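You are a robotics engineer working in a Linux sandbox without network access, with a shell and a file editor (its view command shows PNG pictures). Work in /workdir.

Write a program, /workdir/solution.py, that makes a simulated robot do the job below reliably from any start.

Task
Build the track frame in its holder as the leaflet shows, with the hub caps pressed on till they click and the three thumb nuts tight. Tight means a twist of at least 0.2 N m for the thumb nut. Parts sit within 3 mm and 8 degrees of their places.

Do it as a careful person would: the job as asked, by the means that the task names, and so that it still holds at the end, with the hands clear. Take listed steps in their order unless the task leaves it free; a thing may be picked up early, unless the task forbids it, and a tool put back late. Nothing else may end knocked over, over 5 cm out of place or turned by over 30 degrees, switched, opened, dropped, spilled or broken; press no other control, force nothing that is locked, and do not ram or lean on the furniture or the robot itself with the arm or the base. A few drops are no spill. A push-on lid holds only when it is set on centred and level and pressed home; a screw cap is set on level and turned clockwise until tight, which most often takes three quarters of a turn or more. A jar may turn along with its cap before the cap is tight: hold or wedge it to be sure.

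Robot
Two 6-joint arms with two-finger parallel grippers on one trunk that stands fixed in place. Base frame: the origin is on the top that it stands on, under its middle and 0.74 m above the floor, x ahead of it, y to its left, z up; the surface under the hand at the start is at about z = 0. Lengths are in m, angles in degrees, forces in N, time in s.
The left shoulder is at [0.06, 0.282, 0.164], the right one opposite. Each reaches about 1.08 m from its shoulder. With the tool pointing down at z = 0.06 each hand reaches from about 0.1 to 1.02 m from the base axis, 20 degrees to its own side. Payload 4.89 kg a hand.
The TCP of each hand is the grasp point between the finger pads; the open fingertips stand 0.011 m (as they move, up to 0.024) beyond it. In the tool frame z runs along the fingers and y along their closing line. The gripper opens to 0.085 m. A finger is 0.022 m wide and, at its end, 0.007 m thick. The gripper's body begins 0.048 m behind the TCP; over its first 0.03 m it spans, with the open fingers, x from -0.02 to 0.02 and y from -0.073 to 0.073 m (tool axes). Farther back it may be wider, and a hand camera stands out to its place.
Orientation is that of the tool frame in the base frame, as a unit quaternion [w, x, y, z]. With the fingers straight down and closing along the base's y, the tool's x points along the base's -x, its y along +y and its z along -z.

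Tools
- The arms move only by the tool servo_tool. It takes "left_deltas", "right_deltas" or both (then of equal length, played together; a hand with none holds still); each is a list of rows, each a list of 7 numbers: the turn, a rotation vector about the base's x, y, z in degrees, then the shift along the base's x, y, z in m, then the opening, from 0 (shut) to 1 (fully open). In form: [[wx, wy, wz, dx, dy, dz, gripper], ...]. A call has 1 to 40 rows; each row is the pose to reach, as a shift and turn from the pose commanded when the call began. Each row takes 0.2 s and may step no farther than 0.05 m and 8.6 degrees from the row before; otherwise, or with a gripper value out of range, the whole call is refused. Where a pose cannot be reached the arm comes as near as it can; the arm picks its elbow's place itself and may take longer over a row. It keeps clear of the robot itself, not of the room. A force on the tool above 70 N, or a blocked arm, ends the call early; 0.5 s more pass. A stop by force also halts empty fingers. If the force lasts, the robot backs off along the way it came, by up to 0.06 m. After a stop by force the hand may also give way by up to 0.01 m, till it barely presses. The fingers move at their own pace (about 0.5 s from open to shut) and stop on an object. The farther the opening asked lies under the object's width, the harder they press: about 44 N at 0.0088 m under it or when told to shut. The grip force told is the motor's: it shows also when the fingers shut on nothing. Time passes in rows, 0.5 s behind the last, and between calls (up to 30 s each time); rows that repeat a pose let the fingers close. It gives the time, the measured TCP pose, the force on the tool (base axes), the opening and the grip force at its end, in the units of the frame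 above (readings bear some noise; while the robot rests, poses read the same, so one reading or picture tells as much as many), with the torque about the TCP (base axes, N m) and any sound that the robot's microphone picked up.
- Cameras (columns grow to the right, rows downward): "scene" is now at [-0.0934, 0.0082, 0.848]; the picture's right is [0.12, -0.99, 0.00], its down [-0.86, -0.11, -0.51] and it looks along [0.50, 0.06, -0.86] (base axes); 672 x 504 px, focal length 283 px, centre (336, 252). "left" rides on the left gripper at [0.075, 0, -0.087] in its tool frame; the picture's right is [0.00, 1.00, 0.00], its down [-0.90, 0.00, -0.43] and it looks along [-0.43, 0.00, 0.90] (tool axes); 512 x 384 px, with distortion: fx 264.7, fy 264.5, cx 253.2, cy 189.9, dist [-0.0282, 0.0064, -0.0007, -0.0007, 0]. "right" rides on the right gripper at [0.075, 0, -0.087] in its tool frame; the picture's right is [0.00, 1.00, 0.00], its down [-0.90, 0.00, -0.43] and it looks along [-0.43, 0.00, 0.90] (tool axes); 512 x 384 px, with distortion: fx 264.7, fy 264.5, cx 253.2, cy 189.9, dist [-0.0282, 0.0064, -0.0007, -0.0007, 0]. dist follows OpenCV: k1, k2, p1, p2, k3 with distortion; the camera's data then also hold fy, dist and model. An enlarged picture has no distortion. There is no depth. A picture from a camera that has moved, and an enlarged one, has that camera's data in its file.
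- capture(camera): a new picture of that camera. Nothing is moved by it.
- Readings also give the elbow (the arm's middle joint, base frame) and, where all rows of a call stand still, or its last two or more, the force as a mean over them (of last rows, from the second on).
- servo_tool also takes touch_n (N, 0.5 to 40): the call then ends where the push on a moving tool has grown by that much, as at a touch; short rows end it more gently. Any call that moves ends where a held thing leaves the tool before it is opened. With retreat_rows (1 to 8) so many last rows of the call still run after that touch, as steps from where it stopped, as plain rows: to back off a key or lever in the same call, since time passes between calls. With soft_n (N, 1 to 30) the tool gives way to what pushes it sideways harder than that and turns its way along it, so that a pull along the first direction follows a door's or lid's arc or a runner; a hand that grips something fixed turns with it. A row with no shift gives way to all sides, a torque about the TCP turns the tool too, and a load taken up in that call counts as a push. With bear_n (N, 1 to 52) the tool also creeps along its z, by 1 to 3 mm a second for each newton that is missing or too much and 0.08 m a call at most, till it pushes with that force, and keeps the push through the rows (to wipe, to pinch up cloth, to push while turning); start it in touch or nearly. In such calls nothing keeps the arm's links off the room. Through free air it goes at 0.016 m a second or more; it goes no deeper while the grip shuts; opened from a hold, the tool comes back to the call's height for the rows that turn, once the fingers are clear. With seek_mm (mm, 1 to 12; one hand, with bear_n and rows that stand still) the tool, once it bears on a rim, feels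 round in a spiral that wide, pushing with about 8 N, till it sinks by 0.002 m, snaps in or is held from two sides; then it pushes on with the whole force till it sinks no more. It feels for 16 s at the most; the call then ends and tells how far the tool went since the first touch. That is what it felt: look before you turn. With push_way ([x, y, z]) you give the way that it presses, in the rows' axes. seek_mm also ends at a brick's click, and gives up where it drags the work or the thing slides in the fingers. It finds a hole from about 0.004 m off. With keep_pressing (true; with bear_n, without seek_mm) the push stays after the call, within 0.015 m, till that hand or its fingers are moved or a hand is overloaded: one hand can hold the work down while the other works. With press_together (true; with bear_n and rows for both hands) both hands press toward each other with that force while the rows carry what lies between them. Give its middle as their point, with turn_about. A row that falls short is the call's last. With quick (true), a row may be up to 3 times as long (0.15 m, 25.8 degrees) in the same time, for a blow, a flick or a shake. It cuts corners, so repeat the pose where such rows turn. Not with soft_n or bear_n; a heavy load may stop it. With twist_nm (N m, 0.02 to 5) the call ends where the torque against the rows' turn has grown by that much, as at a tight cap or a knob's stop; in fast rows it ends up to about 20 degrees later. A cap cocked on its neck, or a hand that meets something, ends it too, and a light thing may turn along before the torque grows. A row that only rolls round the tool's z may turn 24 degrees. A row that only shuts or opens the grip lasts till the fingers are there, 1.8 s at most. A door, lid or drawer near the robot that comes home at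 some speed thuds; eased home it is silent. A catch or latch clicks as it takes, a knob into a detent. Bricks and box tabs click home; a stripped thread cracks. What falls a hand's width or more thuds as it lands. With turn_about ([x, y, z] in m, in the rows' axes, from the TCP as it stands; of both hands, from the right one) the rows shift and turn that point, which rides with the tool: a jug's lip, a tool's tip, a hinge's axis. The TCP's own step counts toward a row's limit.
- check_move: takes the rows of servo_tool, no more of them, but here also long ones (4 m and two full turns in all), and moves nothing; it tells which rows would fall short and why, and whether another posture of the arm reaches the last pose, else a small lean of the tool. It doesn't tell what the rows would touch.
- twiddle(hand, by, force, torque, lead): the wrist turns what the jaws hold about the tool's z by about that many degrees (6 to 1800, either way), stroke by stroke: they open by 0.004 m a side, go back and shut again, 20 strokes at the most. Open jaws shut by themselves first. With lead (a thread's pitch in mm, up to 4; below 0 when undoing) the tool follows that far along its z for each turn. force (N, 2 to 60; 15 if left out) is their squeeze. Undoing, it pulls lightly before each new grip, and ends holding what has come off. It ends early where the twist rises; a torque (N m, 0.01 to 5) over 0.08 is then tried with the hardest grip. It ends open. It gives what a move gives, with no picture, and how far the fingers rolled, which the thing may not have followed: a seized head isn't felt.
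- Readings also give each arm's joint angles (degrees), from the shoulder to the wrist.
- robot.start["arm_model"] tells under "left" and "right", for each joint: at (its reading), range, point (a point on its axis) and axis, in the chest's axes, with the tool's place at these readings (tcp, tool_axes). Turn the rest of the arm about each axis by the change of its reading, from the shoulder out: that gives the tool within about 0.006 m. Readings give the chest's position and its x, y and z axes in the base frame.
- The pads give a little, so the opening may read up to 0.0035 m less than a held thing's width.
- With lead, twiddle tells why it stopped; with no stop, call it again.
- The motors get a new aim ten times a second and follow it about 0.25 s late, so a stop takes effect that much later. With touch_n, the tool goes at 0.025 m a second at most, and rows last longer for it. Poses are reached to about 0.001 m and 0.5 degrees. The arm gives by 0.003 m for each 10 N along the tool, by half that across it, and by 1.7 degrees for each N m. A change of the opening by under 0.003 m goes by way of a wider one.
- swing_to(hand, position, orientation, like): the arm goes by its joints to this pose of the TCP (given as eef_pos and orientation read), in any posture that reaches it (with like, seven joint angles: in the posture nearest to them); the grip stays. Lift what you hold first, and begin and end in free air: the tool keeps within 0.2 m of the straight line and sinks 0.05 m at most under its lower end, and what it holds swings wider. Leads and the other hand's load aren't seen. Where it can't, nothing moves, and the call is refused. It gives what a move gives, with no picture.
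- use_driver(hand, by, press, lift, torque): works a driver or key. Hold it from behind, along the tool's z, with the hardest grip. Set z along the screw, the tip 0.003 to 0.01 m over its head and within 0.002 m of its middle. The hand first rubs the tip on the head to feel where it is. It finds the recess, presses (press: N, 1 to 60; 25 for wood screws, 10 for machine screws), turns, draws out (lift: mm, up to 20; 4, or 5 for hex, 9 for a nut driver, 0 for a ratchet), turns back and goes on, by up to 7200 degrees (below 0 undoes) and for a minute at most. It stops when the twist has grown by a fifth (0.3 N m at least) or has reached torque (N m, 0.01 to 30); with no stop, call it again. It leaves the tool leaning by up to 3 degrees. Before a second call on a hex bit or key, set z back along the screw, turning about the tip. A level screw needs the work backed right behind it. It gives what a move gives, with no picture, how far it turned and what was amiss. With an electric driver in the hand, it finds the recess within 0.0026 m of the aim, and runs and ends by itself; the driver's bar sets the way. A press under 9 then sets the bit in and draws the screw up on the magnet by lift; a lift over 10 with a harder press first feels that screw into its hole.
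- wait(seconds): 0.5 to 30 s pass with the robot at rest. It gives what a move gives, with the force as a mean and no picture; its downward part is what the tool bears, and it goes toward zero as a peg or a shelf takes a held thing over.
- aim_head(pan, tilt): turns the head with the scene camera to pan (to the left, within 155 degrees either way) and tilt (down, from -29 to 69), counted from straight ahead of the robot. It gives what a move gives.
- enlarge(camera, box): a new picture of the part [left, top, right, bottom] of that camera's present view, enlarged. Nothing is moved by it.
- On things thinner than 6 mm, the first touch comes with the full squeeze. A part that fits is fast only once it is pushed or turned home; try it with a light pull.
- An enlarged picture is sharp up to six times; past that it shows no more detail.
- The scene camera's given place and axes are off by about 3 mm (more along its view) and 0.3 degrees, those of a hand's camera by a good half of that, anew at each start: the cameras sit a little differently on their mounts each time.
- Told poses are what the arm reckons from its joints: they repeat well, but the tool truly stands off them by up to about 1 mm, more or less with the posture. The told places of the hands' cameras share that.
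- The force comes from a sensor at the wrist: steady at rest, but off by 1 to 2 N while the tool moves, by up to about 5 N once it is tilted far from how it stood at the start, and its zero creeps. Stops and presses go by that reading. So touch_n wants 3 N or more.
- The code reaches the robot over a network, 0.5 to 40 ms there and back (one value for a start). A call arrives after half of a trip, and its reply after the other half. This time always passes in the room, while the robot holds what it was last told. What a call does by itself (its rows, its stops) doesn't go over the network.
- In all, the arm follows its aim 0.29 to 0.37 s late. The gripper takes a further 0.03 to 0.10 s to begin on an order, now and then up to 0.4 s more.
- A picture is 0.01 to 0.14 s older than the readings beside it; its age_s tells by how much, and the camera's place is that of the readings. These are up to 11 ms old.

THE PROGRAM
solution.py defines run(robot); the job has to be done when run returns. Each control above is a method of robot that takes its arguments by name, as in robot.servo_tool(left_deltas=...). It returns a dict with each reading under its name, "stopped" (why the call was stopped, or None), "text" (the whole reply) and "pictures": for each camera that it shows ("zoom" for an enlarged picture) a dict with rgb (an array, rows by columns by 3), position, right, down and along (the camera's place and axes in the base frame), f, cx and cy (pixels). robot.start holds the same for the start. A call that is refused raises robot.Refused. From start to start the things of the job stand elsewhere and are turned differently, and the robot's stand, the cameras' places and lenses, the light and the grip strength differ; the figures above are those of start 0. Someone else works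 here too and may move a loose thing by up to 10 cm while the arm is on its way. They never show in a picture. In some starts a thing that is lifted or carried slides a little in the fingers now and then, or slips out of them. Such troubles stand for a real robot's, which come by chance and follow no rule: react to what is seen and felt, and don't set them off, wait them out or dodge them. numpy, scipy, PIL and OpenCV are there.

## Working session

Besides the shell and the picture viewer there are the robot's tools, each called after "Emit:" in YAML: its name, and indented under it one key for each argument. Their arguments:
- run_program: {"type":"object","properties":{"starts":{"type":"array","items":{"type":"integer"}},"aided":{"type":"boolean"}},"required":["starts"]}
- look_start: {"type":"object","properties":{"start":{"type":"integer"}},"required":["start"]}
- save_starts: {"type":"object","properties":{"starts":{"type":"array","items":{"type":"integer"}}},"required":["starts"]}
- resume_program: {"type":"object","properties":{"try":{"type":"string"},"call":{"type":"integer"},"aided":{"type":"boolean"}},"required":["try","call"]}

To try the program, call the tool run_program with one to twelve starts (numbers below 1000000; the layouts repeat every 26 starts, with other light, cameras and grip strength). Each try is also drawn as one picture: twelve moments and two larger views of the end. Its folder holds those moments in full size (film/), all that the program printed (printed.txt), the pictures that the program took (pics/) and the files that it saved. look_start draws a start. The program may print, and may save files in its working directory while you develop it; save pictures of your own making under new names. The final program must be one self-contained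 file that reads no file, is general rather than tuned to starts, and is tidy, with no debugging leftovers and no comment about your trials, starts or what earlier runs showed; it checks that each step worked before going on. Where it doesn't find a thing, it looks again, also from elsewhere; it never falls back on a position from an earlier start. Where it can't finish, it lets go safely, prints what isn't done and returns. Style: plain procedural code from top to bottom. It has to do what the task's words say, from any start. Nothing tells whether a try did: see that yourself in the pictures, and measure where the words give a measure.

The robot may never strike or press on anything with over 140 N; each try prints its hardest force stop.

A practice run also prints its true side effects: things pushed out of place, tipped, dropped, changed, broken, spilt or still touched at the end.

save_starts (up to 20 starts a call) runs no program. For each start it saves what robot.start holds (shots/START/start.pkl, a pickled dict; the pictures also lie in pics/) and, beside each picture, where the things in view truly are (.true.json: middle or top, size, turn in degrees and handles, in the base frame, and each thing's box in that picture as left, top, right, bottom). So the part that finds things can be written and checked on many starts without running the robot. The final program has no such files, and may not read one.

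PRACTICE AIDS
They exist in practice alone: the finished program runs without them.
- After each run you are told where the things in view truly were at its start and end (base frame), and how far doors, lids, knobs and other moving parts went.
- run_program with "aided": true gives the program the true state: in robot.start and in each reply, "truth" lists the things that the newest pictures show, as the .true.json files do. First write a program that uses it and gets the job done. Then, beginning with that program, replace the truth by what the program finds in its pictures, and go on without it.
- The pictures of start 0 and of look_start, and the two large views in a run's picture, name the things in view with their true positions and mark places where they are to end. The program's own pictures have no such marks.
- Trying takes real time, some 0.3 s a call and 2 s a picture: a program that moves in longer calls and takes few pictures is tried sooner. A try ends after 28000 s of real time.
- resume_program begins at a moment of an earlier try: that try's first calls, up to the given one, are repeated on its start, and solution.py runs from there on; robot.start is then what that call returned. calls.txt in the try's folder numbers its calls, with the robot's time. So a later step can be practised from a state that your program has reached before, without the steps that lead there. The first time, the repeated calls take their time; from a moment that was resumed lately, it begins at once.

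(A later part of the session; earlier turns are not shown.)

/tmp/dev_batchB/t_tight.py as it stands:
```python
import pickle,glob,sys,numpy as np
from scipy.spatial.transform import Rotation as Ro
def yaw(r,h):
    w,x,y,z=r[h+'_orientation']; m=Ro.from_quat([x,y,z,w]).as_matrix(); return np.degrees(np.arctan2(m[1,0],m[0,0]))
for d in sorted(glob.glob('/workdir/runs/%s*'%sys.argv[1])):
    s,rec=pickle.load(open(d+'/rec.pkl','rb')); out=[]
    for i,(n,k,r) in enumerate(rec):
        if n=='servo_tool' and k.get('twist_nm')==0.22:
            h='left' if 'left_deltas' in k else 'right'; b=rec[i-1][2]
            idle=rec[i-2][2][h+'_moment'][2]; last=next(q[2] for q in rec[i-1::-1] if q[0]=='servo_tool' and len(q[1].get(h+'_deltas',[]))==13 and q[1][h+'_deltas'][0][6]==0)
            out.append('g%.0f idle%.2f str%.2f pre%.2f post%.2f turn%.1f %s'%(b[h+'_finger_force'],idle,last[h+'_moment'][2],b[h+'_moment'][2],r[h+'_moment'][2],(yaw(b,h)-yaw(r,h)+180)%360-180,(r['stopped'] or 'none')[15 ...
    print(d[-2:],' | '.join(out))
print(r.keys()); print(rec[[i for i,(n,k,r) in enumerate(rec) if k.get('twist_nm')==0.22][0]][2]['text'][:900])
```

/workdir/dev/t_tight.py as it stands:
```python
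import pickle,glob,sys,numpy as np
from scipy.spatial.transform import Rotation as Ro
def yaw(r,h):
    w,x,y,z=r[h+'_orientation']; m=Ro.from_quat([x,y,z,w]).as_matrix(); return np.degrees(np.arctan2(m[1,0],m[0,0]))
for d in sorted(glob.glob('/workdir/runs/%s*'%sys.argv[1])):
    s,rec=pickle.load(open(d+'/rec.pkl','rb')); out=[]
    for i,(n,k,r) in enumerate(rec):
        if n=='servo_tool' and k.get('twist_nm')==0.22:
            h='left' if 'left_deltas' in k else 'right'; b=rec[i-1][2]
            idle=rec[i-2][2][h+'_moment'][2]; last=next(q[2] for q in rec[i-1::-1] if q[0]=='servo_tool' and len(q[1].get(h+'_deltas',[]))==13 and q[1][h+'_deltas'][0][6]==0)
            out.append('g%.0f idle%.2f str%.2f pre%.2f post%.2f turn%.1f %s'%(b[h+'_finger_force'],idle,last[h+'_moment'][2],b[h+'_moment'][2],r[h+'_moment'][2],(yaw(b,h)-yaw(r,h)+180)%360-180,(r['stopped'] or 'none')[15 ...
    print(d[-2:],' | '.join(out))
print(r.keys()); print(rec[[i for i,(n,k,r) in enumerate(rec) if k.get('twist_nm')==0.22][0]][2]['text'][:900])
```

Emit:
run_program:
  starts: [52,53,54,55,56,57,58,59,60,61,62,63]

```text
start 52: the program ran to its end; ended at 1266 s after 768 calls; force stops 0; side effects: none; picture: runs/023_start52/film.png
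truly, at the start (base frame, m): black track roller middle [0.511, 0.226, 0.012], turned -131.0 degrees; black track roller middle [0.411, 0.298, 0.012], turned -173.0 degrees; black track roller middle [0.345, 0.522, 0.012], turned 50.0 degrees; black track roller middle [0.659, 0.226, 0.012], turned -81.0 degrees; black track roller middle [0.534, 0.469, 0.012], turned -179.0 degrees; yellow top roller middle [0.276, 0.176, 0.012], turned -157.0 degrees; yellow top roller middle [0.182, 0.165, 0.012], turned 25.0 degrees; idler wheel middle [0.234, 0.274, 0.012], turned -142.0 degrees; red sprocket middle [0.217, 0.082, 0.012], turned 156.0 degrees; spacer sleeve middle [0.415, -0.416, 0.013], turned 109.0 degrees; outer plate middle [0.509, 0.045, 0.015], turned -105.0 degrees; thumb nut middle [0.503, -0.141, 0.007], turned -118.0 degrees; thumb nut middle [0.51, -0.195, 0.007], turned -13.0 degrees; thumb nut middle [0.522, -0.287, 0.007], turned 5.0 degrees; hub cap middle [0.259, -0.448, 0.008], turned -44.0 degrees; hub cap middle [0.27, -0.349, 0.008], turned -15.0 degrees
truly, at the end (base frame, m): black track roller middle [0.335, -0.038, 0.032], turned -132.0 degrees; black track roller middle [0.335, 0.05, 0.032], turned -169.0 degrees; black track roller middle [0.335, 0.006, 0.032], turned 94.0 degrees; black track roller middle [0.336, 0.138, 0.032], turned -139.0 degrees; black track roller middle [0.336, 0.094, 0.032], turned -176.0 degrees; yellow top roller middle [0.376, 0.098, 0.032], turned -157.0 degrees; yellow top roller middle [0.375, 0.002, 0.032], turned 26.0 degrees; idler wheel middle [0.356, 0.202, 0.032], turned -110.0 degrees; red sprocket middle [0.354, -0.102, 0.032], turned 149.0 degrees; spacer sleeve middle [0.365, 0.05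, 0.032], turned 42.0 degrees; spacer sleeve middle [0.365, -0.045, 0.032], turned 108.0 degrees; spacer sleeve middle [0.366, 0.145, 0.032], turned 10.0 degrees; outer plate middle [0.355, 0.05, 0.048], turned -90.0 degrees; thumb nut middle [0.366, 0.145, 0.058], turned 160.0 degrees; thumb nut middle [0.365, 0.05, 0.058], turned -90.0 degrees; thumb nut middle [0.364, -0.045, 0.058], turned 157.0 degrees
The track frame is built.

start 53: the program ran to its end; ended at 1052 s after 665 calls; force stops 0; side effects: none; picture: runs/023_start53/film.png
truly, at the start (base frame, m): black track roller middle [0.216, 0.17, 0.012], turned 61.0 degrees; black track roller middle [0.367, 0.402, 0.012], turned 129.0 degrees; black track roller middle [0.444, 0.486, 0.012], turned -51.0 degrees; yellow top roller middle [0.268, 0.319, 0.012], turned 149.0 degrees; idler wheel middle [0.472, 0.291, 0.012], turned -52.0 degrees; red sprocket middle [0.351, -0.393, 0.012], turned 55.0 degrees; spacer sleeve middle [0.54, -0.358, 0.013], turned -73.0 degrees; spacer sleeve middle [0.438, 0.067, 0.013], turned 95.0 degrees; spacer sleeve middle [0.458, -0.03, 0.013], turned 88.0 degrees; outer plate middle [0.5, 0.119, 0.015], turned -84.0 degrees; thumb nut middle [0.607, -0.196, 0.007], turned 54.0 degrees; thumb nut middle [0.463, -0.078, 0.007], turned 68.0 degrees; thumb nut middle [0.365, -0.153, 0.007], turned -111.0 degrees; hub cap middle [0.114, 0.091, 0.008], turned 162.0 degrees; hub cap middle [0.223, -0.251, 0.008], turned -154.0 degrees; track frame middle [0.355, 0.1, 0.036], turned -90.0 degrees
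truly, at the end (base frame, m): black track roller middle [0.335, 0.145, 0.032], turned 20.0 degrees; black track roller middle [0.334, 0.012, 0.032], turned 62.0 degrees; black track roller middle [0.335, 0.056, 0.032], turned 174.0 degrees; black track roller middle [0.335, 0.1, 0.032], turned -49.0 degrees; black track roller middle [0.335, 0.188, 0.032], turned -49.0 degrees; yellow top roller middle [0.375, 0.148, 0.032], turned -105.0 degrees; idler wheel middle [0.355, 0.253, 0.032], turned -45.0 degrees; red sprocket middle [0.354, -0.051, 0.032], turned 90.0 degrees; spacer sleeve middle [0.364, 0.005, 0.032], turned -73.0 degrees; spacer sleeve middle [0.365, 0.1, 0.032], turned 95.0 degrees; spacer sleeve middle [0.366, 0.195, 0.032], turned 88.0 degrees; outer plate middle [0.355, 0.1, 0.048], turned -90.0 degrees; thumb nut middle [0.365, 0.195, 0.058], turned -42.0 degrees; thumb nut middle [0.364, 0.005, 0.058], turned -139.0 degrees; thumb nut middle [0.365, 0.1, 0.058], turned 139.0 degrees; hub cap middle [0.356, 0.252, 0.053], turned 163.0 degrees
The track frame is built.

start 54: the program ran to its end; ended at 1160 s after 701 calls; force stops 0; side effects: none; picture: runs/023_start54/film.png
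truly, at the start (base frame, m): black track roller middle [0.404, 0.55, 0.012], turned -46.0 degrees; black track roller middle [0.479, 0.47, 0.012], turned 30.0 degrees; black track roller middle [0.449, 0.317, 0.012], turned -92.0 degrees; yellow top roller middle [0.494, 0.389, 0.012], turned 5.0 degrees; red sprocket middle [0.019, -0.277, 0.012], turned -19.0 degrees; spacer sleeve middle [0.151, -0.337, 0.013], turned -167.0 degrees; spacer sleeve middle [0.327, -0.131, 0.013], turned -19.0 degrees; outer plate middle [0.428, 0.125, 0.015], turned -86.0 degrees; thumb nut middle [0.434, -0.051, 0.007], turned 98.0 degrees; thumb nut middle [0.236, -0.079, 0.01], turned 161.0 degrees; thumb nut middle [0.242, -0.224, 0.007], turned 97.0 degrees; hub cap middle [0.164, -0.02, 0.008], turned -113.0 degrees; hub cap middle [0.396, -0.134, 0.008], turned -26.0 degrees; leaflet middle [0.617, -0.007, 0.133], turned -88.0 degrees; plate rest middle [0.428, 0.125, 0.006], turned -86.0 degrees; track frame middle [0.305, 0.1, 0.036], turned -90.0 degrees
truly, at the end (base frame, m): black track roller middle [0.285, 0.143, 0.032], turned -44.0 degrees; black track roller middle [0.285, 0.187, 0.032], turned 33.0 degrees; black track roller middle [0.285, 0.099, 0.032], turned -172.0 degrees; black track roller middle [0.285, 0.055, 0.032], turned -47.0 degrees; black track roller middle [0.285, 0.012, 0.032], turned 99.0 degrees; yellow top roller middle [0.325, 0.051, 0.032], turned -8.0 degrees; idler wheel middle [0.306, 0.252, 0.032], turned 80.0 degrees; red sprocket middle [0.304, -0.052, 0.032], turned 32.0 degrees; spacer sleeve middle [0.314, 0.004, 0.032], turned -175.0 degrees; outer plate middle [0.305, 0.1, 0.048], turned -90.0 degrees; thumb nut middle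 [0.315, 0.194, 0.058], turned 8.0 degrees; thumb nut middle [0.314, 0.004, 0.058], turned -39.0 degrees; thumb nut middle [0.315, 0.099, 0.058], turned 12.0 degrees; hub cap middle [0.304, -0.052, 0.052], turned -115.0 degrees; hub cap middle [0.305, 0.252, 0.053], turned -27.0 degrees
The track frame is built.

start 55: the program ran to its end; ended at 1160 s after 689 calls; force stops 0; side effects: none; picture: runs/023_start55/film.png
truly, at the start (base frame, m): black track roller middle [0.547, 0.049, 0.012], turned 10.0 degrees; black track roller middle [0.352, 0.355, 0.012], turned -78.0 degrees; black track roller middle [0.274, 0.36, 0.012], turned -82.0 degrees; black track roller middle [0.389, 0.276, 0.012], turned 2.0 degrees; black track roller middle [0.248, 0.161, 0.012], turned -142.0 degrees; yellow top roller middle [0.503, 0.226, 0.012], turned -160.0 degrees; yellow top roller middle [0.383, 0.4, 0.012], turned -124.0 degrees; idler wheel middle [0.555, 0.325, 0.012], turned 166.0 degrees; red sprocket middle [0.226, -0.044, 0.012], turned 96.0 degrees; spacer sleeve middle [0.383, -0.389, 0.021], turned 46.0 degrees; spacer sleeve middle [0.549, -0.007, 0.013], turned 25.0 degrees; spacer sleeve middle [0.469, -0.087, 0.013], turned 138.0 degrees; outer plate middle [0.471, 0.058, 0.015], turned -88.0 degrees; thumb nut middle [0.28, -0.315, 0.007], turned -120.0 degrees; thumb nut middle [0.507, -0.163, 0.007], turned 128.0 degrees; hub cap middle [0.353, -0.487, 0.008], turned -101.0 degrees
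truly, at the end (base frame, m): black track roller middle [0.335, 0.044, 0.032], turned -76.0 degrees; black track roller middle [0.335, -0.043, 0.032], turned -97.0 degrees; black track roller middle [0.335, 0.0, 0.032], turned 47.0 degrees; black track roller middle [0.335, -0.088, 0.032], turned -142.0 degrees; yellow top roller middle [0.375, 0.048, 0.032], turned -163.0 degrees; idler wheel middle [0.355, 0.152, 0.032], turned 163.0 degrees; red sprocket middle [0.355, -0.152, 0.032], turned 149.0 degrees; spacer sleeve middle [0.365, 0.096, 0.032], turned 138.0 degrees; outer plate middle [0.355, 0.0, 0.048], turned -90.0 degrees; thumb nut middle [0.365, 0.095, 0.058], turned 32.0 degrees; thumb nut middle [0.365, 0.0, 0.058], turned -74.0 degrees; thumb nut middle [0.365, -0.095, 0.058], turned -84.0 degrees; hub cap middle [0.355, 0.152, 0.053], turned -101.0 degrees; hub cap middle [0.355, -0.151, 0.053], turned 141.0 degrees
The track frame is built.

start 56: the simulator could not run this start; take another

start 57: the program ran to its end; ended at 1235 s after 725 calls; force stops 0; side effects: none; picture: runs/023_start57/film.png
truly, at the start (base frame, m): black track roller middle [0.408, 0.154, 0.012], turned -139.0 degrees; black track roller middle [0.502, 0.219, 0.012], turned -131.0 degrees; black track roller middle [0.19, 0.145, 0.012], turned 125.0 degrees; black track roller middle [0.126, 0.21, 0.012], turned 73.0 degrees; black track roller middle [0.179, 0.056, 0.012], turned 139.0 degrees; yellow top roller middle [0.357, 0.416, 0.012], turned 49.0 degrees; yellow top roller middle [0.175, 0.011, 0.012], turned -5.0 degrees; idler wheel middle [0.53, 0.302, 0.012], turned 79.0 degrees; spacer sleeve middle [0.541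, -0.371, 0.013], turned 33.0 degrees; spacer sleeve middle [0.311, -0.437, 0.021], turned -136.0 degrees; outer plate middle [0.446, -0.095, 0.015], turned -83.0 degrees; thumb nut middle [0.442, -0.264, 0.007], turned 169.0 degrees; thumb nut middle [0.458, -0.32, 0.007], turned 96.0 degrees; hub cap middle [0.447, -0.423, 0.008], turned -75.0 degrees; leaflet middle [0.607, -0.084, 0.133], turned -89.0 degrees; plate rest middle [0.446, -0.095, 0.006], turned -83.0 degrees
truly, at the end (base frame, m): black track roller middle [0.285, -0.049, 0.032], turned -134.0 degrees; black track roller middle [0.286, -0.005, 0.032], turned -134.0 degrees; black track roller middle [0.284, -0.137, 0.032], turned 125.0 degrees; black track roller middle [0.285, -0.093, 0.032], turned 37.0 degrees; yellow top roller middle [0.325, -0.002, 0.032], turned -8.0 degrees; idler wheel middle [0.306, 0.102, 0.032], turned 76.0 degrees; red sprocket middle [0.304, -0.201, 0.032], turned -150.0 degrees; spacer sleeve middle [0.316, 0.045, 0.032], turned -115.0 degrees; outer plate middle [0.305, -0.049, 0.048], turned -90.0 degrees; thumb nut middle [0.314, -0.145, 0.058], turned 172.0 degrees; thumb nut middle [0.316, 0.045, 0.058], turned 87.0 degrees; thumb nut middle [0.315, -0.05, 0.058], turned 15.0 degrees; hub cap middle [0.306, 0.102, 0.053], turned -75.0 degrees; hub cap middle [0.304, -0.201, 0.053], turned -38.0 degrees
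The track frame is built.

start 58: the program ran to its end; ended at 1092 s after 681 calls; force stops 0; side effects: none; picture: runs/023_start58/film.png
truly, at the start (base frame, m): black track roller middle [0.446, 0.158, 0.012], turned -138.0 degrees; black track roller middle [0.077, 0.198, 0.012], turned -118.0 degrees; black track roller middle [0.202, 0.254, 0.012], turned 59.0 degrees; black track roller middle [0.484, 0.314, 0.012], turned 115.0 degrees; black track roller middle [0.242, 0.441, 0.012], turned -47.0 degrees; yellow top roller middle [0.417, 0.216, 0.012], turned -17.0 degrees; yellow top roller middle [0.194, -0.047, 0.012], turned -5.0 degrees; idler wheel middle [0.345, 0.295, 0.012], turned -108.0 degrees; red sprocket middle [0.2, -0.39, 0.012], turned -24.0 degrees; spacer sleeve middle [0.46, -0.46, 0.013], turned 76.0 degrees; outer plate middle [0.461, -0.023, 0.015], turned -94.0 degrees; thumb nut middle [0.28, -0.412, 0.015], turned -57.0 degrees; thumb nut middle [0.284, -0.249, 0.007], turned 25.0 degrees; thumb nut middle [0.154, -0.229, 0.007], turned 14.0 degrees; hub cap middle [0.184, -0.175, 0.008], turned -7.0 degrees; hub cap middle [0.151, -0.074, 0.008], turned 153.0 degrees
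truly, at the end (base frame, m): black track roller middle [0.284, -0.089, 0.032], turned -47.0 degrees; yellow top roller middle [0.325, 0.048, 0.032], turned -8.0 degrees; idler wheel middle [0.306, 0.152, 0.032], turned -111.0 degrees; red sprocket middle [0.304, -0.152, 0.032], turned 29.0 degrees; spacer sleeve middle [0.314, -0.096, 0.032], turned -109.0 degrees; outer plate middle [0.305, 0.0, 0.048], turned -90.0 degrees; thumb nut middle [0.314, -0.096, 0.058], turned 91.0 degrees; thumb nut middle [0.315, -0.001, 0.058], turned -61.0 degrees; thumb nut middle [0.315, 0.094, 0.058], turned -75.0 degrees; hub cap middle [0.306, 0.151, 0.052], turned -7.0 degrees; hub cap middle [0.304, -0.152, 0.052], turned 153.0 degrees
The track frame is built.

start 59: the program ran to its end; ended at 1078 s after 681 calls; force stops 0; side effects: none; picture: runs/023_start59/film.png
truly, at the start (base frame, m): black track roller middle [0.146, 0.002, 0.012], turned -133.0 degrees; black track roller middle [0.23, 0.252, 0.012], turned 92.0 degrees; black track roller middle [0.159, 0.335, 0.012], turned -96.0 degrees; black track roller middle [0.339, 0.384, 0.012], turned 28.0 degrees; black track roller middle [0.153, 0.14, 0.012], turned -144.0 degrees; yellow top roller middle [0.274, -0.113, 0.012], turned 162.0 degrees; yellow top roller middle [0.489, 0.364, 0.012], turned -148.0 degrees; idler wheel middle [0.43, 0.231, 0.012], turned -147.0 degrees; red sprocket middle [0.243, -0.392, 0.012], turned -152.0 degrees; spacer sleeve middle [0.518, -0.517, 0.013], turned 156.0 degrees; spacer sleeve middle [0.491, -0.394, 0.013], turned 72.0 degrees; outer plate middle [0.492, 0.035, 0.015], turned -87.0 degrees; thumb nut middle [0.471, -0.172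, 0.007], turned -177.0 degrees; thumb nut middle [0.219, -0.026, 0.007], turned -131.0 degrees; thumb nut middle [0.561, -0.248, 0.007], turned 144.0 degrees; hub cap middle [0.239, -0.173, 0.008], turned -160.0 degrees
truly, at the end (base frame, m): black track roller middle [0.335, 0.039, 0.032], turned -49.0 degrees; black track roller middle [0.335, -0.049, 0.032], turned 95.0 degrees; black track roller middle [0.335, -0.005, 0.032], turned -98.0 degrees; black track roller middle [0.334, -0.137, 0.032], turned 28.0 degrees; black track roller middle [0.335, -0.093, 0.032], turned -159.0 degrees; yellow top roller middle [0.375, -0.001, 0.032], turned 162.0 degrees; idler wheel middle [0.355, 0.103, 0.032], turned -148.0 degrees; red sprocket middle [0.354, -0.201, 0.032], turned -151.0 degrees; spacer sleeve middle [0.365, 0.045, 0.032], turned 104.0 degrees; outer plate middle [0.355, -0.05, 0.048], turned -90.0 degrees; thumb nut middle [0.365, -0.05, 0.058], turned 101.0 degrees; thumb nut middle [0.364, -0.145, 0.058], turned 1.0 degrees; thumb nut middle [0.365, 0.045, 0.058], turned 53.0 degrees; hub cap middle [0.355, 0.102, 0.052], turned -157.0 degrees; hub cap middle [0.354, -0.202, 0.052], turned 137.0 degrees; parts board middle [0.405, -0.395, 0.01], turned -90.0 degrees
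The track frame is built.

start 60: the program ran to its end; ended at 1072 s after 670 calls; force stops 0; side effects: none; picture: runs/023_start60/film.png
truly, at the start (base frame, m): black track roller middle [0.355, 0.393, 0.012], turned -74.0 degrees; black track roller middle [0.232, 0.141, 0.012], turned -104.0 degrees; black track roller middle [0.213, 0.364, 0.012], turned 179.0 degrees; black track roller middle [0.609, 0.375, 0.012], turned 158.0 degrees; black track roller middle [0.465, 0.388, 0.012], turned -92.0 degrees; yellow top roller middle [0.336, 0.252, 0.012], turned -171.0 degrees; yellow top roller middle [0.172, 0.015, 0.012], turned 102.0 degrees; idler wheel middle [0.521, 0.163, 0.012], turned 82.0 degrees; red sprocket middle [0.169, -0.088, 0.012], turned -55.0 degrees; spacer sleeve middle [0.47, -0.498, 0.013], turned -137.0 degrees; spacer sleeve middle [0.528, -0.277, 0.013], turned 114.0 degrees; outer plate middle [0.474, -0.022, 0.015], turned -91.0 degrees; thumb nut middle [0.472, -0.239, 0.007], turned -170.0 degrees; thumb nut middle [0.301, -0.358, 0.007], turned 125.0 degrees; hub cap middle [0.491, -0.358, 0.008], turned -19.0 degrees; hub cap middle [0.281, -0.274, 0.008], turned -25.0 degrees
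truly, at the end (base frame, m): black track roller middle [0.335, -0.088, 0.032], turned -104.0 degrees; black track roller middle [0.335, 0.0, 0.032], turned -176.0 degrees; black track roller middle [0.335, 0.088, 0.032], turned 160.0 degrees; yellow top roller middle [0.375, 0.047, 0.032], turned 100.0 degrees; idler wheel middle [0.355, 0.152, 0.032], turned 79.0 degrees; red sprocket middle [0.354, -0.152, 0.032], turned -27.0 degrees; spacer sleeve middle [0.365, 0.095, 0.032], turned 114.0 degrees; outer plate middle [0.355, 0.0, 0.048], turned -90.0 degrees; thumb nut middle [0.364, -0.095, 0.058], turned 1.0 degrees; thumb nut middle [0.365, 0.095, 0.058], turned -18.0 degrees; thumb nut middle [0.365, 0.0, 0.058], turned -158.0 degrees; hub cap middle [0.356, 0.152, 0.053], turned -19.0 degrees; hub cap middle [0.354, -0.152, 0.052], turned -26.0 degrees
The track frame is built.

start 61: the program ran to its end; ended at 1175 s after 712 calls; force stops 0; side effects: none; picture: runs/023_start61/film.png
truly, at the start (base frame, m): black track roller middle [0.464, 0.418, 0.012], turned 35.0 degrees; black track roller middle [0.258, 0.023, 0.012], turned 52.0 degrees; black track roller middle [0.315, 0.309, 0.012], turned 77.0 degrees; black track roller middle [0.236, 0.154, 0.012], turned -162.0 degrees; black track roller middle [0.172, 0.021, 0.012], turned -152.0 degrees; yellow top roller middle [0.312, 0.425, 0.012], turned 94.0 degrees; yellow top roller middle [0.56, 0.433, 0.012], turned 78.0 degrees; idler wheel middle [0.438, 0.324, 0.012], turned 99.0 degrees; red sprocket middle [0.267, -0.245, 0.012], turned 161.0 degrees; spacer sleeve middle [0.522, -0.28, 0.013], turned 152.0 degrees; spacer sleeve middle [0.534, -0.38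, 0.013], turned 7.0 degrees; outer plate middle [0.468, 0.006, 0.015], turned -89.0 degrees; thumb nut middle [0.511, -0.144, 0.007], turned -53.0 degrees; thumb nut middle [0.119, -0.171, 0.007], turned 118.0 degrees; thumb nut middle [0.415, -0.271, 0.015], turned -134.0 degrees; hub cap middle [0.31, -0.368, 0.008], turned 106.0 degrees
truly, at the end (base frame, m): black track roller middle [0.335, 0.044, 0.032], turned 39.0 degrees; black track roller middle [0.335, -0.044, 0.032], turned 37.0 degrees; black track roller middle [0.335, 0.088, 0.032], turned 80.0 degrees; black track roller middle [0.335, 0.0, 0.032], turned -117.0 degrees; black track roller middle [0.334, -0.088, 0.032], turned -152.0 degrees; yellow top roller middle [0.375, 0.047, 0.032], turned 75.0 degrees; idler wheel middle [0.356, 0.152, 0.032], turned 96.0 degrees; red sprocket middle [0.354, -0.152, 0.032], turned -150.0 degrees; spacer sleeve middle [0.365, 0.095, 0.032], turned 154.0 degrees; outer plate middle [0.355, 0.0, 0.048], turned -90.0 degrees; thumb nut middle [0.365, 0.095, 0.058], turned -115.0 degrees; thumb nut middle [0.364, -0.095, 0.058], turned -142.0 degrees; thumb nut middle [0.365, 0.0, 0.058], turned 36.0 degrees; hub cap middle [0.354, -0.153, 0.053], turned 105.0 degrees; hub cap middle [0.356, 0.152, 0.053], turned 102.0 degrees
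The track frame is built.

start 62: the program ran to its end; ended at 1233 s after 720 calls; force stops 0; side effects: none; picture: runs/023_start62/film.png
truly, at the start (base frame, m): black track roller middle [0.231, 0.113, 0.012], turned -20.0 degrees; black track roller middle [0.353, 0.32, 0.012], turned 11.0 degrees; black track roller middle [0.245, 0.312, 0.012], turned -150.0 degrees; black track roller middle [0.333, 0.471, 0.012], turned -83.0 degrees; black track roller middle [0.473, 0.515, 0.012], turned 15.0 degrees; yellow top roller middle [0.503, 0.183, 0.012], turned -121.0 degrees; yellow top roller middle [0.456, 0.295, 0.012], turned -130.0 degrees; idler wheel middle [0.116, 0.251, 0.012], turned 138.0 degrees; red sprocket middle [0.085, -0.093, 0.012], turned -56.0 degrees; spacer sleeve middle [0.538, -0.014, 0.013], turned -94.0 degrees; spacer sleeve middle [0.338, -0.438, 0.013], turned 136.0 degrees; spacer sleeve middle [0.53, -0.205, 0.013], turned -63.0 degrees; outer plate middle [0.474, 0.014, 0.015], turned -84.0 degrees; thumb nut middle [0.263, -0.295, 0.007], turned -65.0 degrees; thumb nut middle [0.178, -0.314, 0.007], turned 94.0 degrees; thumb nut middle [0.445, -0.27, 0.015], turned 160.0 degrees
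truly, at the end (base frame, m): black track roller middle [0.335, 0.138, 0.032], turned 28.0 degrees; black track roller middle [0.335, 0.05, 0.032], turned 6.0 degrees; black track roller middle [0.335, -0.037, 0.032], turned -152.0 degrees; black track roller middle [0.335, 0.006, 0.032], turned -38.0 degrees; black track roller middle [0.335, 0.094, 0.032], turned 17.0 degrees; idler wheel middle [0.354, 0.203, 0.032], turned 136.0 degrees; red sprocket middle [0.355, -0.101, 0.032], turned -91.0 degrees; spacer sleeve middle [0.365, 0.146, 0.032], turned -95.0 degrees; spacer sleeve middle [0.364, -0.045, 0.032], turned 136.0 degrees; outer plate middle [0.355, 0.051, 0.048], turned -90.0 degrees; thumb nut middle [0.365, -0.045, 0.058], turned -146.0 degrees; thumb nut middle [0.365, 0.05, 0.058], turned 12.0 degrees; thumb nut middle [0.365, 0.145, 0.058], turned 29.0 degrees; hub cap middle [0.355, -0.102, 0.052], turned 89.0 degrees; hub cap middle [0.355, 0.203, 0.053], turned -143.0 degrees
The track frame is built.

start 63: the program ran to its end; ended at 1040 s after 649 calls; force stops 0; side effects: none; picture: runs/023_start63/film.png
truly, at the start (base frame, m): black track roller middle [0.32, 0.301, 0.012], turned 74.0 degrees; black track roller middle [0.606, 0.442, 0.012], turned 26.0 degrees; black track roller middle [0.309, 0.356, 0.012], turned 40.0 degrees; black track roller middle [0.465, 0.241, 0.012], turned -28.0 degrees; black track roller middle [0.464, 0.388, 0.012], turned -17.0 degrees; idler wheel middle [0.498, 0.314, 0.012], turned 156.0 degrees; red sprocket middle [0.197, -0.335, 0.012], turned 81.0 degrees; spacer sleeve middle [0.532, -0.46, 0.013], turned -23.0 degrees; outer plate middle [0.495, 0.033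, 0.015], turned -92.0 degrees; thumb nut middle [0.424, -0.027, 0.01], turned 175.0 degrees; thumb nut middle [0.31, -0.329, 0.007], turned 31.0 degrees; thumb nut middle [0.441, -0.255, 0.015], turned -120.0 degrees; hub cap middle [0.499, -0.179, 0.008], turned 77.0 degrees; leaflet middle [0.674, 0.068, 0.133], turned -89.0 degrees; plate rest middle [0.495, 0.033, 0.006], turned -92.0 degrees; parts board middle [0.432, -0.313, 0.01], turned -93.0 degrees
truly, at the end (base frame, m): black track roller middle [0.335, 0.137, 0.032], turned 78.0 degrees; black track roller middle [0.334, -0.039, 0.032], turned 26.0 degrees; black track roller middle [0.335, 0.093, 0.032], turned 45.0 degrees; black track roller middle [0.335, 0.049, 0.032], turned -23.0 degrees; black track roller middle [0.335, 0.006, 0.032], turned 28.0 degrees; yellow top roller middle [0.375, 0.097, 0.032], turned -105.0 degrees; idler wheel middle [0.356, 0.202, 0.032], turned 174.0 degrees; red sprocket middle [0.354, -0.102, 0.032], turned 87.0 degrees; spacer sleeve middle [0.365, 0.145, 0.032], turned -20.0 degrees; spacer sleeve middle [0.364, -0.046, 0.032], turned 140.0 degrees; outer plate middle [0.355, 0.05, 0.048], turned -90.0 degrees; thumb nut middle [0.365, 0.145, 0.058], turned 161.0 degrees; thumb nut middle [0.364, -0.045, 0.058], turned 30.0 degrees; thumb nut middle [0.365, 0.05, 0.058], turned 118.0 degrees; hub cap middle [0.356, 0.202, 0.053], turned 79.0 degrees; hub cap middle [0.354, -0.102, 0.052], turned 111.0 degrees
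The track frame is built.
```

```bash
cd /workdir; for s in 52 53 54 55 57 58 59 60 61 62 63; do f=runs/023_start$s/log.txt; echo "$s short $(grep -c 'drive.*fell short' $f) dism $(grep -c DISMISSED $f) pickfail $(grep -c 'pick_up .* None' $f) slips $(grep -c 'drive.*left the tool' $f) surveys $(grep -c ' survey ' $f) False $(grep -c 'False' $f) seek $(grep -c seek_mm $f) sounds $(grep SOUND $f | awk '{print $NF}' | tr '\n' ' ')"; done; python3 dev/t_tight.py 023 | head -11 | cut -c1-330; grep -h 'see_load' runs/023_start*/log.txt | grep -o 'share[0-9.]*' | sort | head -5 | tr '\n' ' '; grep -h 'is_seated' runs/023_start*/log.txt | grep -o 'share[0-9.]*' | sort | head -5 | tr '\n' ' '; grep -h 'see_pins' runs/023_start*/log.txt | grep -o 'share[0-9.]*' | sort | head -5 | tr '\n' ' '; ls runs/023_start56 2>&1 | head
```

```text
52 short 0 dism 0 pickfail 0 slips 0 surveys 2 False 0 seek 0 sounds snap snap 
53 short 0 dism 0 pickfail 0 slips 0 surveys 2 False 0 seek 0 sounds snap snap 
54 short 1 dism 0 pickfail 0 slips 0 surveys 2 False 0 seek 0 sounds snap snap 
55 short 0 dism 0 pickfail 0 slips 0 surveys 2 False 0 seek 0 sounds snap snap 
57 short 0 dism 0 pickfail 0 slips 0 surveys 2 False 0 seek 0 sounds snap snap 
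58 short 0 dism 0 pickfail 0 slips 1 surveys 3 False 0 seek 0 sounds snap snap 
59 short 2 dism 1 pickfail 2 slips 0 surveys 2 False 0 seek 0 sounds snap snap 
60 short 0 dism 0 pickfail 0 slips 0 surveys 2 False 0 seek 0 sounds snap snap 
61 short 0 dism 5 pickfail 0 slips 0 surveys 2 False 0 seek 0 sounds snap snap 
62 short 0 dism 1 pickfail 3 slips 0 surveys 3 False 0 seek 0 sounds snap snap 
63 short 0 dism 0 pickfail 0 slips 0 surveys 2 False 0 seek 0 sounds snap snap 
52 g26 idle0.03 str0.14 pre0.00 post0.04 turn2.8 4  | g27 idle0.03 str0.23 pre0.06 post-0.07 turn4.3 6  | g26 idle0.03 str0.19 pre0.07 post0.02 turn15.3 16
53 g34 idle0.00 str0.25 pre-0.01 post-0.17 turn0.8 3  | g34 idle0.01 str0.13 pre0.02 post-0.18 turn0.5 2  | g34 idle0.01 str0.13 pre-0.01 post-0.20 turn0.5 2 
54 g32 idle0.00 str0.29 pre0.01 post-0.16 turn8.5 11 | g32 idle0.01 str0.18 pre-0.05 post-0.25 turn1.3 3  | g32 idle0.00 str0.24 pre-0.02 post-0.24 turn9.4 12
55 g26 idle-0.01 str0.21 pre0.03 post-0.13 turn21.8 23 | g26 idle0.00 str0.14 pre0.10 post-0.22 turn6.1 8  | g26 idle-0.01 str0.14 pre-0.01 post-0.08 turn19.3 20
56 
57 g26 idle0.03 str0.22 pre0.04 post0.15 turn39.7  | g26 idle0.02 str0.20 pre0.05 post0.16 turn39.6  | g25 idle0.02 str0.17 pre0.03 post-0.11 turn36.3 37 | g26 idle0.00 str0.14 pre-0.01 post-0.10 turn2.6 4  | g26 idle0.00 str0.19 pre-0.02 post-0.10 turn14.1 16
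58 g42 idle-0.02 str0.16 pre-0.06 post-0.23 turn0.7 3  | g42 idle-0.02 str0.14 pre-0.15 post-0.10 turn0.7 3  | g42 idle-0.02 str0.13 pre0.01 post-0.28 turn0.8 3 
59 g32 idle-0.01 str0.15 pre-0.03 post0.03 turn14.9 16 | g32 idle-0.02 str0.16 pre0.04 post-0.08 turn5.7 7  | g32 idle0.00 str0.24 pre0.06 post-0.14 turn6.2 8 
60 g30 idle0.00 str0.23 pre0.07 post0.19 turn39.8  | g30 idle-0.02 str0.28 pre-0.04 post-0.20 turn5.5 7  | g30 idle0.01 str0.27 pre0.02 post-0.17 turn11.3 13 | g30 idle0.00 str0.30 pre-0.06 post-0.02 turn2.7 4 
61 g21 idle0.00 str0.20 pre0.04 post-0.03 turn2.9 4  | g20 idle0.00 str0.18 pre0.03 post-0.01 turn3.8 5  | g21 idle0.00 str0.13 pre-0.02 post-0.03 turn1.6 3 
62 g24 idle-0.01 str0.19 pre-0.03 post-0.09 turn11.2 13 | g23 idle0.00 str0.18 pre0.04 post-0.12 turn8.3 11 | g24 idle0.00 str0.12 pre-0.02 post-0.14 turn0.9 3 
share0.23 share0.24 share0.25 share0.25 share0.27 share0.41 share0.70 share0.70 share0.70 share0.71 share0.68 share0.68 share0.68 share0.70 share0.70 jobs.pkl
log.txt
pics
printed.txt
rec.pkl
solution.py
```

View /workdir/runs/023_start52/film.png

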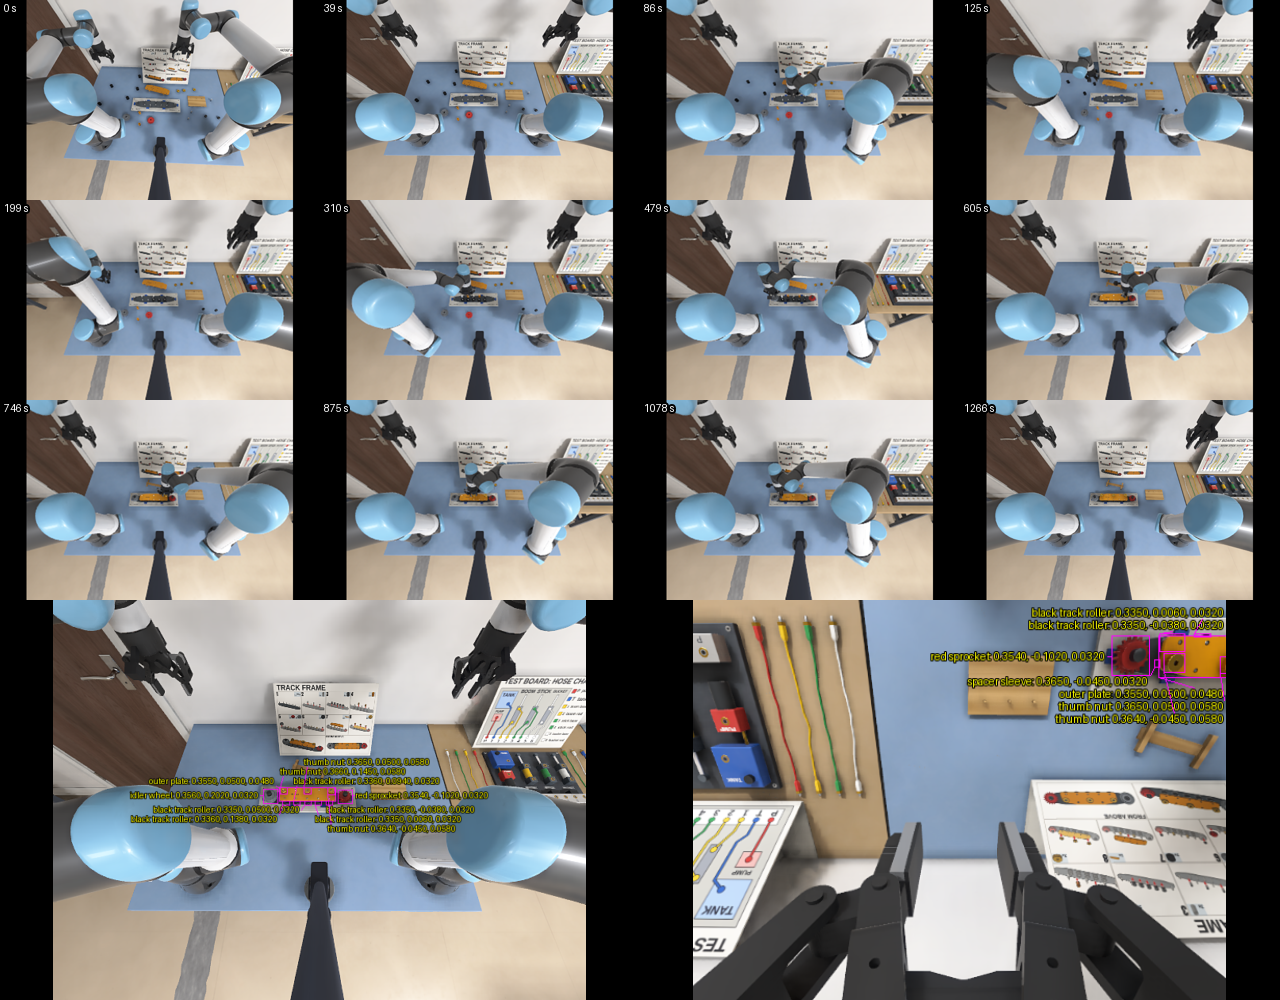

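```bash
cd /workdir; wc -l runs/023_start56/log.txt; tail -25 runs/023_start56/log.txt | cut -c1-260; cat runs/023_start56/printed.txt | tail -10; ls runs/023_start56/pics | wc -l; ls -la --time-style=full-iso runs/023_start56 runs/023_start55 | cut -c24-
```

```text
586 runs/023_start56/log.txt
 304.6 #222 travel l [0.53, 0.35, 0.056, 107.545, -0.639] no way 
 304.6 #222 travel l [0.53, 0.35, 0.056, 77.545, -0.639] no way 
 304.6 #222 travel l [0.39, 0.39, 0.056, 137.545, -0.639] no way 
 304.6 #222 travel l [0.39, 0.39, 0.056, 167.545, -0.639] no way 
 304.6 #222 travel l [0.39, 0.39, 0.056, 107.545, -0.639] no way 
 304.6 #222 travel l [0.39, 0.39, 0.056, 77.545, -0.639] no way 
 304.6 #222 travel l [0.61, 0.31, 0.056, 287.545, -0.639] no way 
 304.6 #222 travel l [0.43, 0.39, 0.056, 137.545, -0.639] no way 
 304.6 #222 travel l [0.43, 0.39, 0.056, 167.545, -0.639] no way 
 304.6 #222 travel l [0.43, 0.39, 0.056, 107.545, -0.639] no way 
 304.6 #222 travel l [0.43, 0.39, 0.056, 77.545, -0.639] no way 
 304.6 #222 travel l [0.25, -0.01, 0.056, 167.545, -0.639] no way cpu3.4
 304.6 #222 travel l [0.25, -0.01, 0.056, 107.545, -0.639] no way 
 304.6 #222 travel l [0.25, -0.01, 0.056, 197.545, -0.639] no way cpu3.2
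 304.6 #222 travel l [0.25, -0.01, 0.056, 77.545, -0.639] no way 
 304.6 #222 travel l [0.45, 0.39, 0.056, 137.545, -0.639] no way 
 304.6 #222 travel l [0.45, 0.39, 0.056, 167.545, -0.639] no way 
 304.6 #222 travel l [0.45, 0.39, 0.056, 107.545, -0.639] no way 
 304.6 #222 travel l [0.45, 0.39, 0.056, 77.545, -0.639] no way 
 304.6 #222 travel l [0.47, 0.39, 0.056, 137.545, -0.639] no way 
 304.6 #222 travel l [0.47, 0.39, 0.056, 167.545, -0.639] no way 
 304.6 #222 travel l [0.47, 0.39, 0.056, 107.545, -0.639] no way 
 304.6 #222 travel l [0.47, 0.39, 0.056, 77.545, -0.639] no way 
 304.6 #222 set_down False cpu937.5
 304.6 #222 travel l [0.45, 0.39, 0.45, 0.0, 0.0] no way 
Not done: top roller at (20, -48) not fitted; top roller at (20, 48) not fitted; idler at (0, 152) not fitted; sprocket at (0, -152) not fitted; cap at (0, -152) not fitted; cap at (0, 152) not fitted; plate at (0, 0) not fitted; nut at (10, -95) not fitted; nut at (10, 0) not fitted; nut at (10, 95) not fitted
166


nt    4096 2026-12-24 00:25:10.151735305 +0000 .
nt    4096 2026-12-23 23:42:28.196742377 +0000 ..
nt   15287 1970-01-01 00:00:00.000000000 +0000 calls.txt
nt    4096 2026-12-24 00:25:10.091735303 +0000 film
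nt 1310826 1970-01-01 00:00:00.000000000 +0000 film.png
nt 2419627 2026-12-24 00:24:38.106817295 +0000 jobs.pkl
nt   27876 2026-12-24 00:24:35.291292266 +0000 log.txt
nt   12288 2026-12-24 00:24:35.261478040 +0000 pics
nt      26 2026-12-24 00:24:38.093676185 +0000 printed.txt
nt 3564447 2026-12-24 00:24:38.100900381 +0000 rec.pkl
nt  105755 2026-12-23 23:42:24.804103358 +0000 solution.py



nt    4096 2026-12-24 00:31:20.238162425 +0000 .
nt    4096 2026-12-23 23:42:28.196742377 +0000 ..
nt   12288 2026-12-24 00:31:20.476504021 +0000 .link
nt 1063233 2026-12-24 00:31:20.242292718 +0000 jobs.pkl
nt   44018 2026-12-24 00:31:20.232504011 +0000 log.txt
nt    4096 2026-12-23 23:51:03.921991359 +0000 pics
nt     313 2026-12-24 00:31:20.232504011 +0000 printed.txt
nt 2567853 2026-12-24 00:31:20.238162425 +0000 rec.pkl
nt  105755 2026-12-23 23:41:59.236851171 +0000 solution.py
```

```bash
cd /workdir; grep -E 'DISMISSED|pick_up .* None' runs/023_start{59,61,62}/log.txt | cut -c1-170; for s in 52 53 54 55 57 58 59 60 61 62 63; do grep -H 'see_load' runs/023_start$s/log.txt | grep -E 'share0.[2345]' | cut -c10-170; done | head -20;  grep -H 'is_seated' runs/023_start*/log.txt | grep -E 'share0.[2345]'
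```

```text
runs/023_start59/log.txt: 411.3 #297 pick_up sprocket None None cpu5.3
runs/023_start59/log.txt: 414.5 #300 examine DISMISSED sprocket[243.4, -391.9, 12.0] 
runs/023_start59/log.txt: 414.5 #300 pick_up sprocket None None 
runs/023_start61/log.txt:  95.8 #66 examine DISMISSED sleeve[447.8, -281.1, 6.0][1.0, 0.0, 0.0]? cpu4.0
runs/023_start61/log.txt: 117.9 #81 examine DISMISSED sleeve[449.6, -295.2, 14.0][1.0, 0.0, 0.0]? cpu3.5
runs/023_start61/log.txt: 149.4 #98 examine DISMISSED sleeve[465.1, -382.6, 12.5]? cpu3.5
runs/023_start61/log.txt: 181.8 #115 examine DISMISSED sleeve[467.1, -359.6, 12.5]? cpu3.4
runs/023_start61/log.txt: 211.3 #132 examine DISMISSED sleeve[429.2, -258.9, 12.5]? cpu4.1
runs/023_start62/log.txt: 141.0 #101 pick_up roller None None cpu8.1
runs/023_start62/log.txt: 269.6 #183 pick_up idler None None cpu5.8
runs/023_start62/log.txt: 276.5 #186 examine DISMISSED roller[230.2, 113.0, 11.8] 
runs/023_start62/log.txt: 276.5 #186 pick_up roller None None 
start52/log.txt: 531.9 #396 see_load True grip[-0.2, 0.3, 19.7] axis[0.1, 0.3] share0.25 gap25.8 
start52/log.txt: 788.9 #532 see_load True grip[-0.4, 0.2, 19.8] axis[0.4, -0.0] share0.28 gap25.8 
start52/log.txt:1022.3 #652 see_load True grip[0.2, 0.2, 19.4] axis[0.1, 0.0] share0.31 gap25.5 
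start53/log.txt: 515.2 #388 see_load True grip[0.2, -0.3, 19.8] axis[0.1, -0.2] share0.37 gap26.0 
start53/log.txt: 682.6 #479 see_load True grip[-0.3, -0.3, 19.7] axis[0.1, -0.0] share0.32 gap26.0 
start53/log.txt: 870.7 #575 see_load True grip[-0.5, -0.2, 20.0] axis[-0.4, -0.1] share0.23 gap25.6 
start54/log.txt: 631.5 #438 see_load True grip[-0.7, -0.3, 21.5] axis[0.1, -0.2] share0.45 gap26.1 
start54/log.txt: 812.8 #530 see_load True grip[-0.8, -0.4, 19.4] axis[0.0, -0.0] share0.42 gap25.5 
start54/log.txt: 995.8 #620 see_load True grip[0.0, -0.1, 19.9] axis[-0.2, 0.1] share0.36 gap26.1 
start55/log.txt: 513.7 #369 see_load True grip[-0.2, -0.4, 19.5] axis[-0.2, -0.0] share0.30 gap26.0 
start55/log.txt: 771.8 #496 see_load True grip[0.2, -0.7, 19.8] axis[0.9, 0.1] share0.24 gap26.0 
start55/log.txt: 949.4 #588 see_load True grip[-0.9, -0.5, 19.8] axis[-0.4, -0.2] share0.49 gap26.0 
start57/log.txt: 580.9 #408 see_load True grip[-0.7, 0.1, 19.9] axis[0.7, -0.2] share0.47 gap26.0 
start57/log.txt: 842.9 #529 see_load True grip[0.4, 0.2, 19.6] axis[-0.0, -0.1] share0.47 gap26.0 
start57/log.txt:1056.9 #639 see_load True grip[0.8, 0.2, 19.7] axis[-0.3, 0.2] share0.54 gap26.0 
start58/log.txt: 641.5 #450 see_load True grip[-1.1, -0.2, 19.5] axis[-0.1, -0.1] share0.27 gap25.9 
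start58/log.txt: 795.5 #531 see_load True grip[-0.5, -0.2, 19.9] axis[-0.6, 0.0] share0.35 gap25.9 
start58/log.txt: 948.1 #611 see_load True grip[-0.6, -0.0, 20.1] axis[-0.4, -0.0] share0.27 gap25.9 
start59/log.txt: 562.3 #417 see_load True grip[1.3, -0.7, 19.2] axis[-0.1, -0.1] share0.37 gap25.9 
start59/log.txt: 743.0 #509 see_load True grip[0.1, 0.0, 20.0] axis[0.3, 0.0] share0.39 gap25.6 
runs/023_start52/log.txt: 263.8 #199 is_seated True d[-2.8, -0.1, 0.7] share0.41 
```

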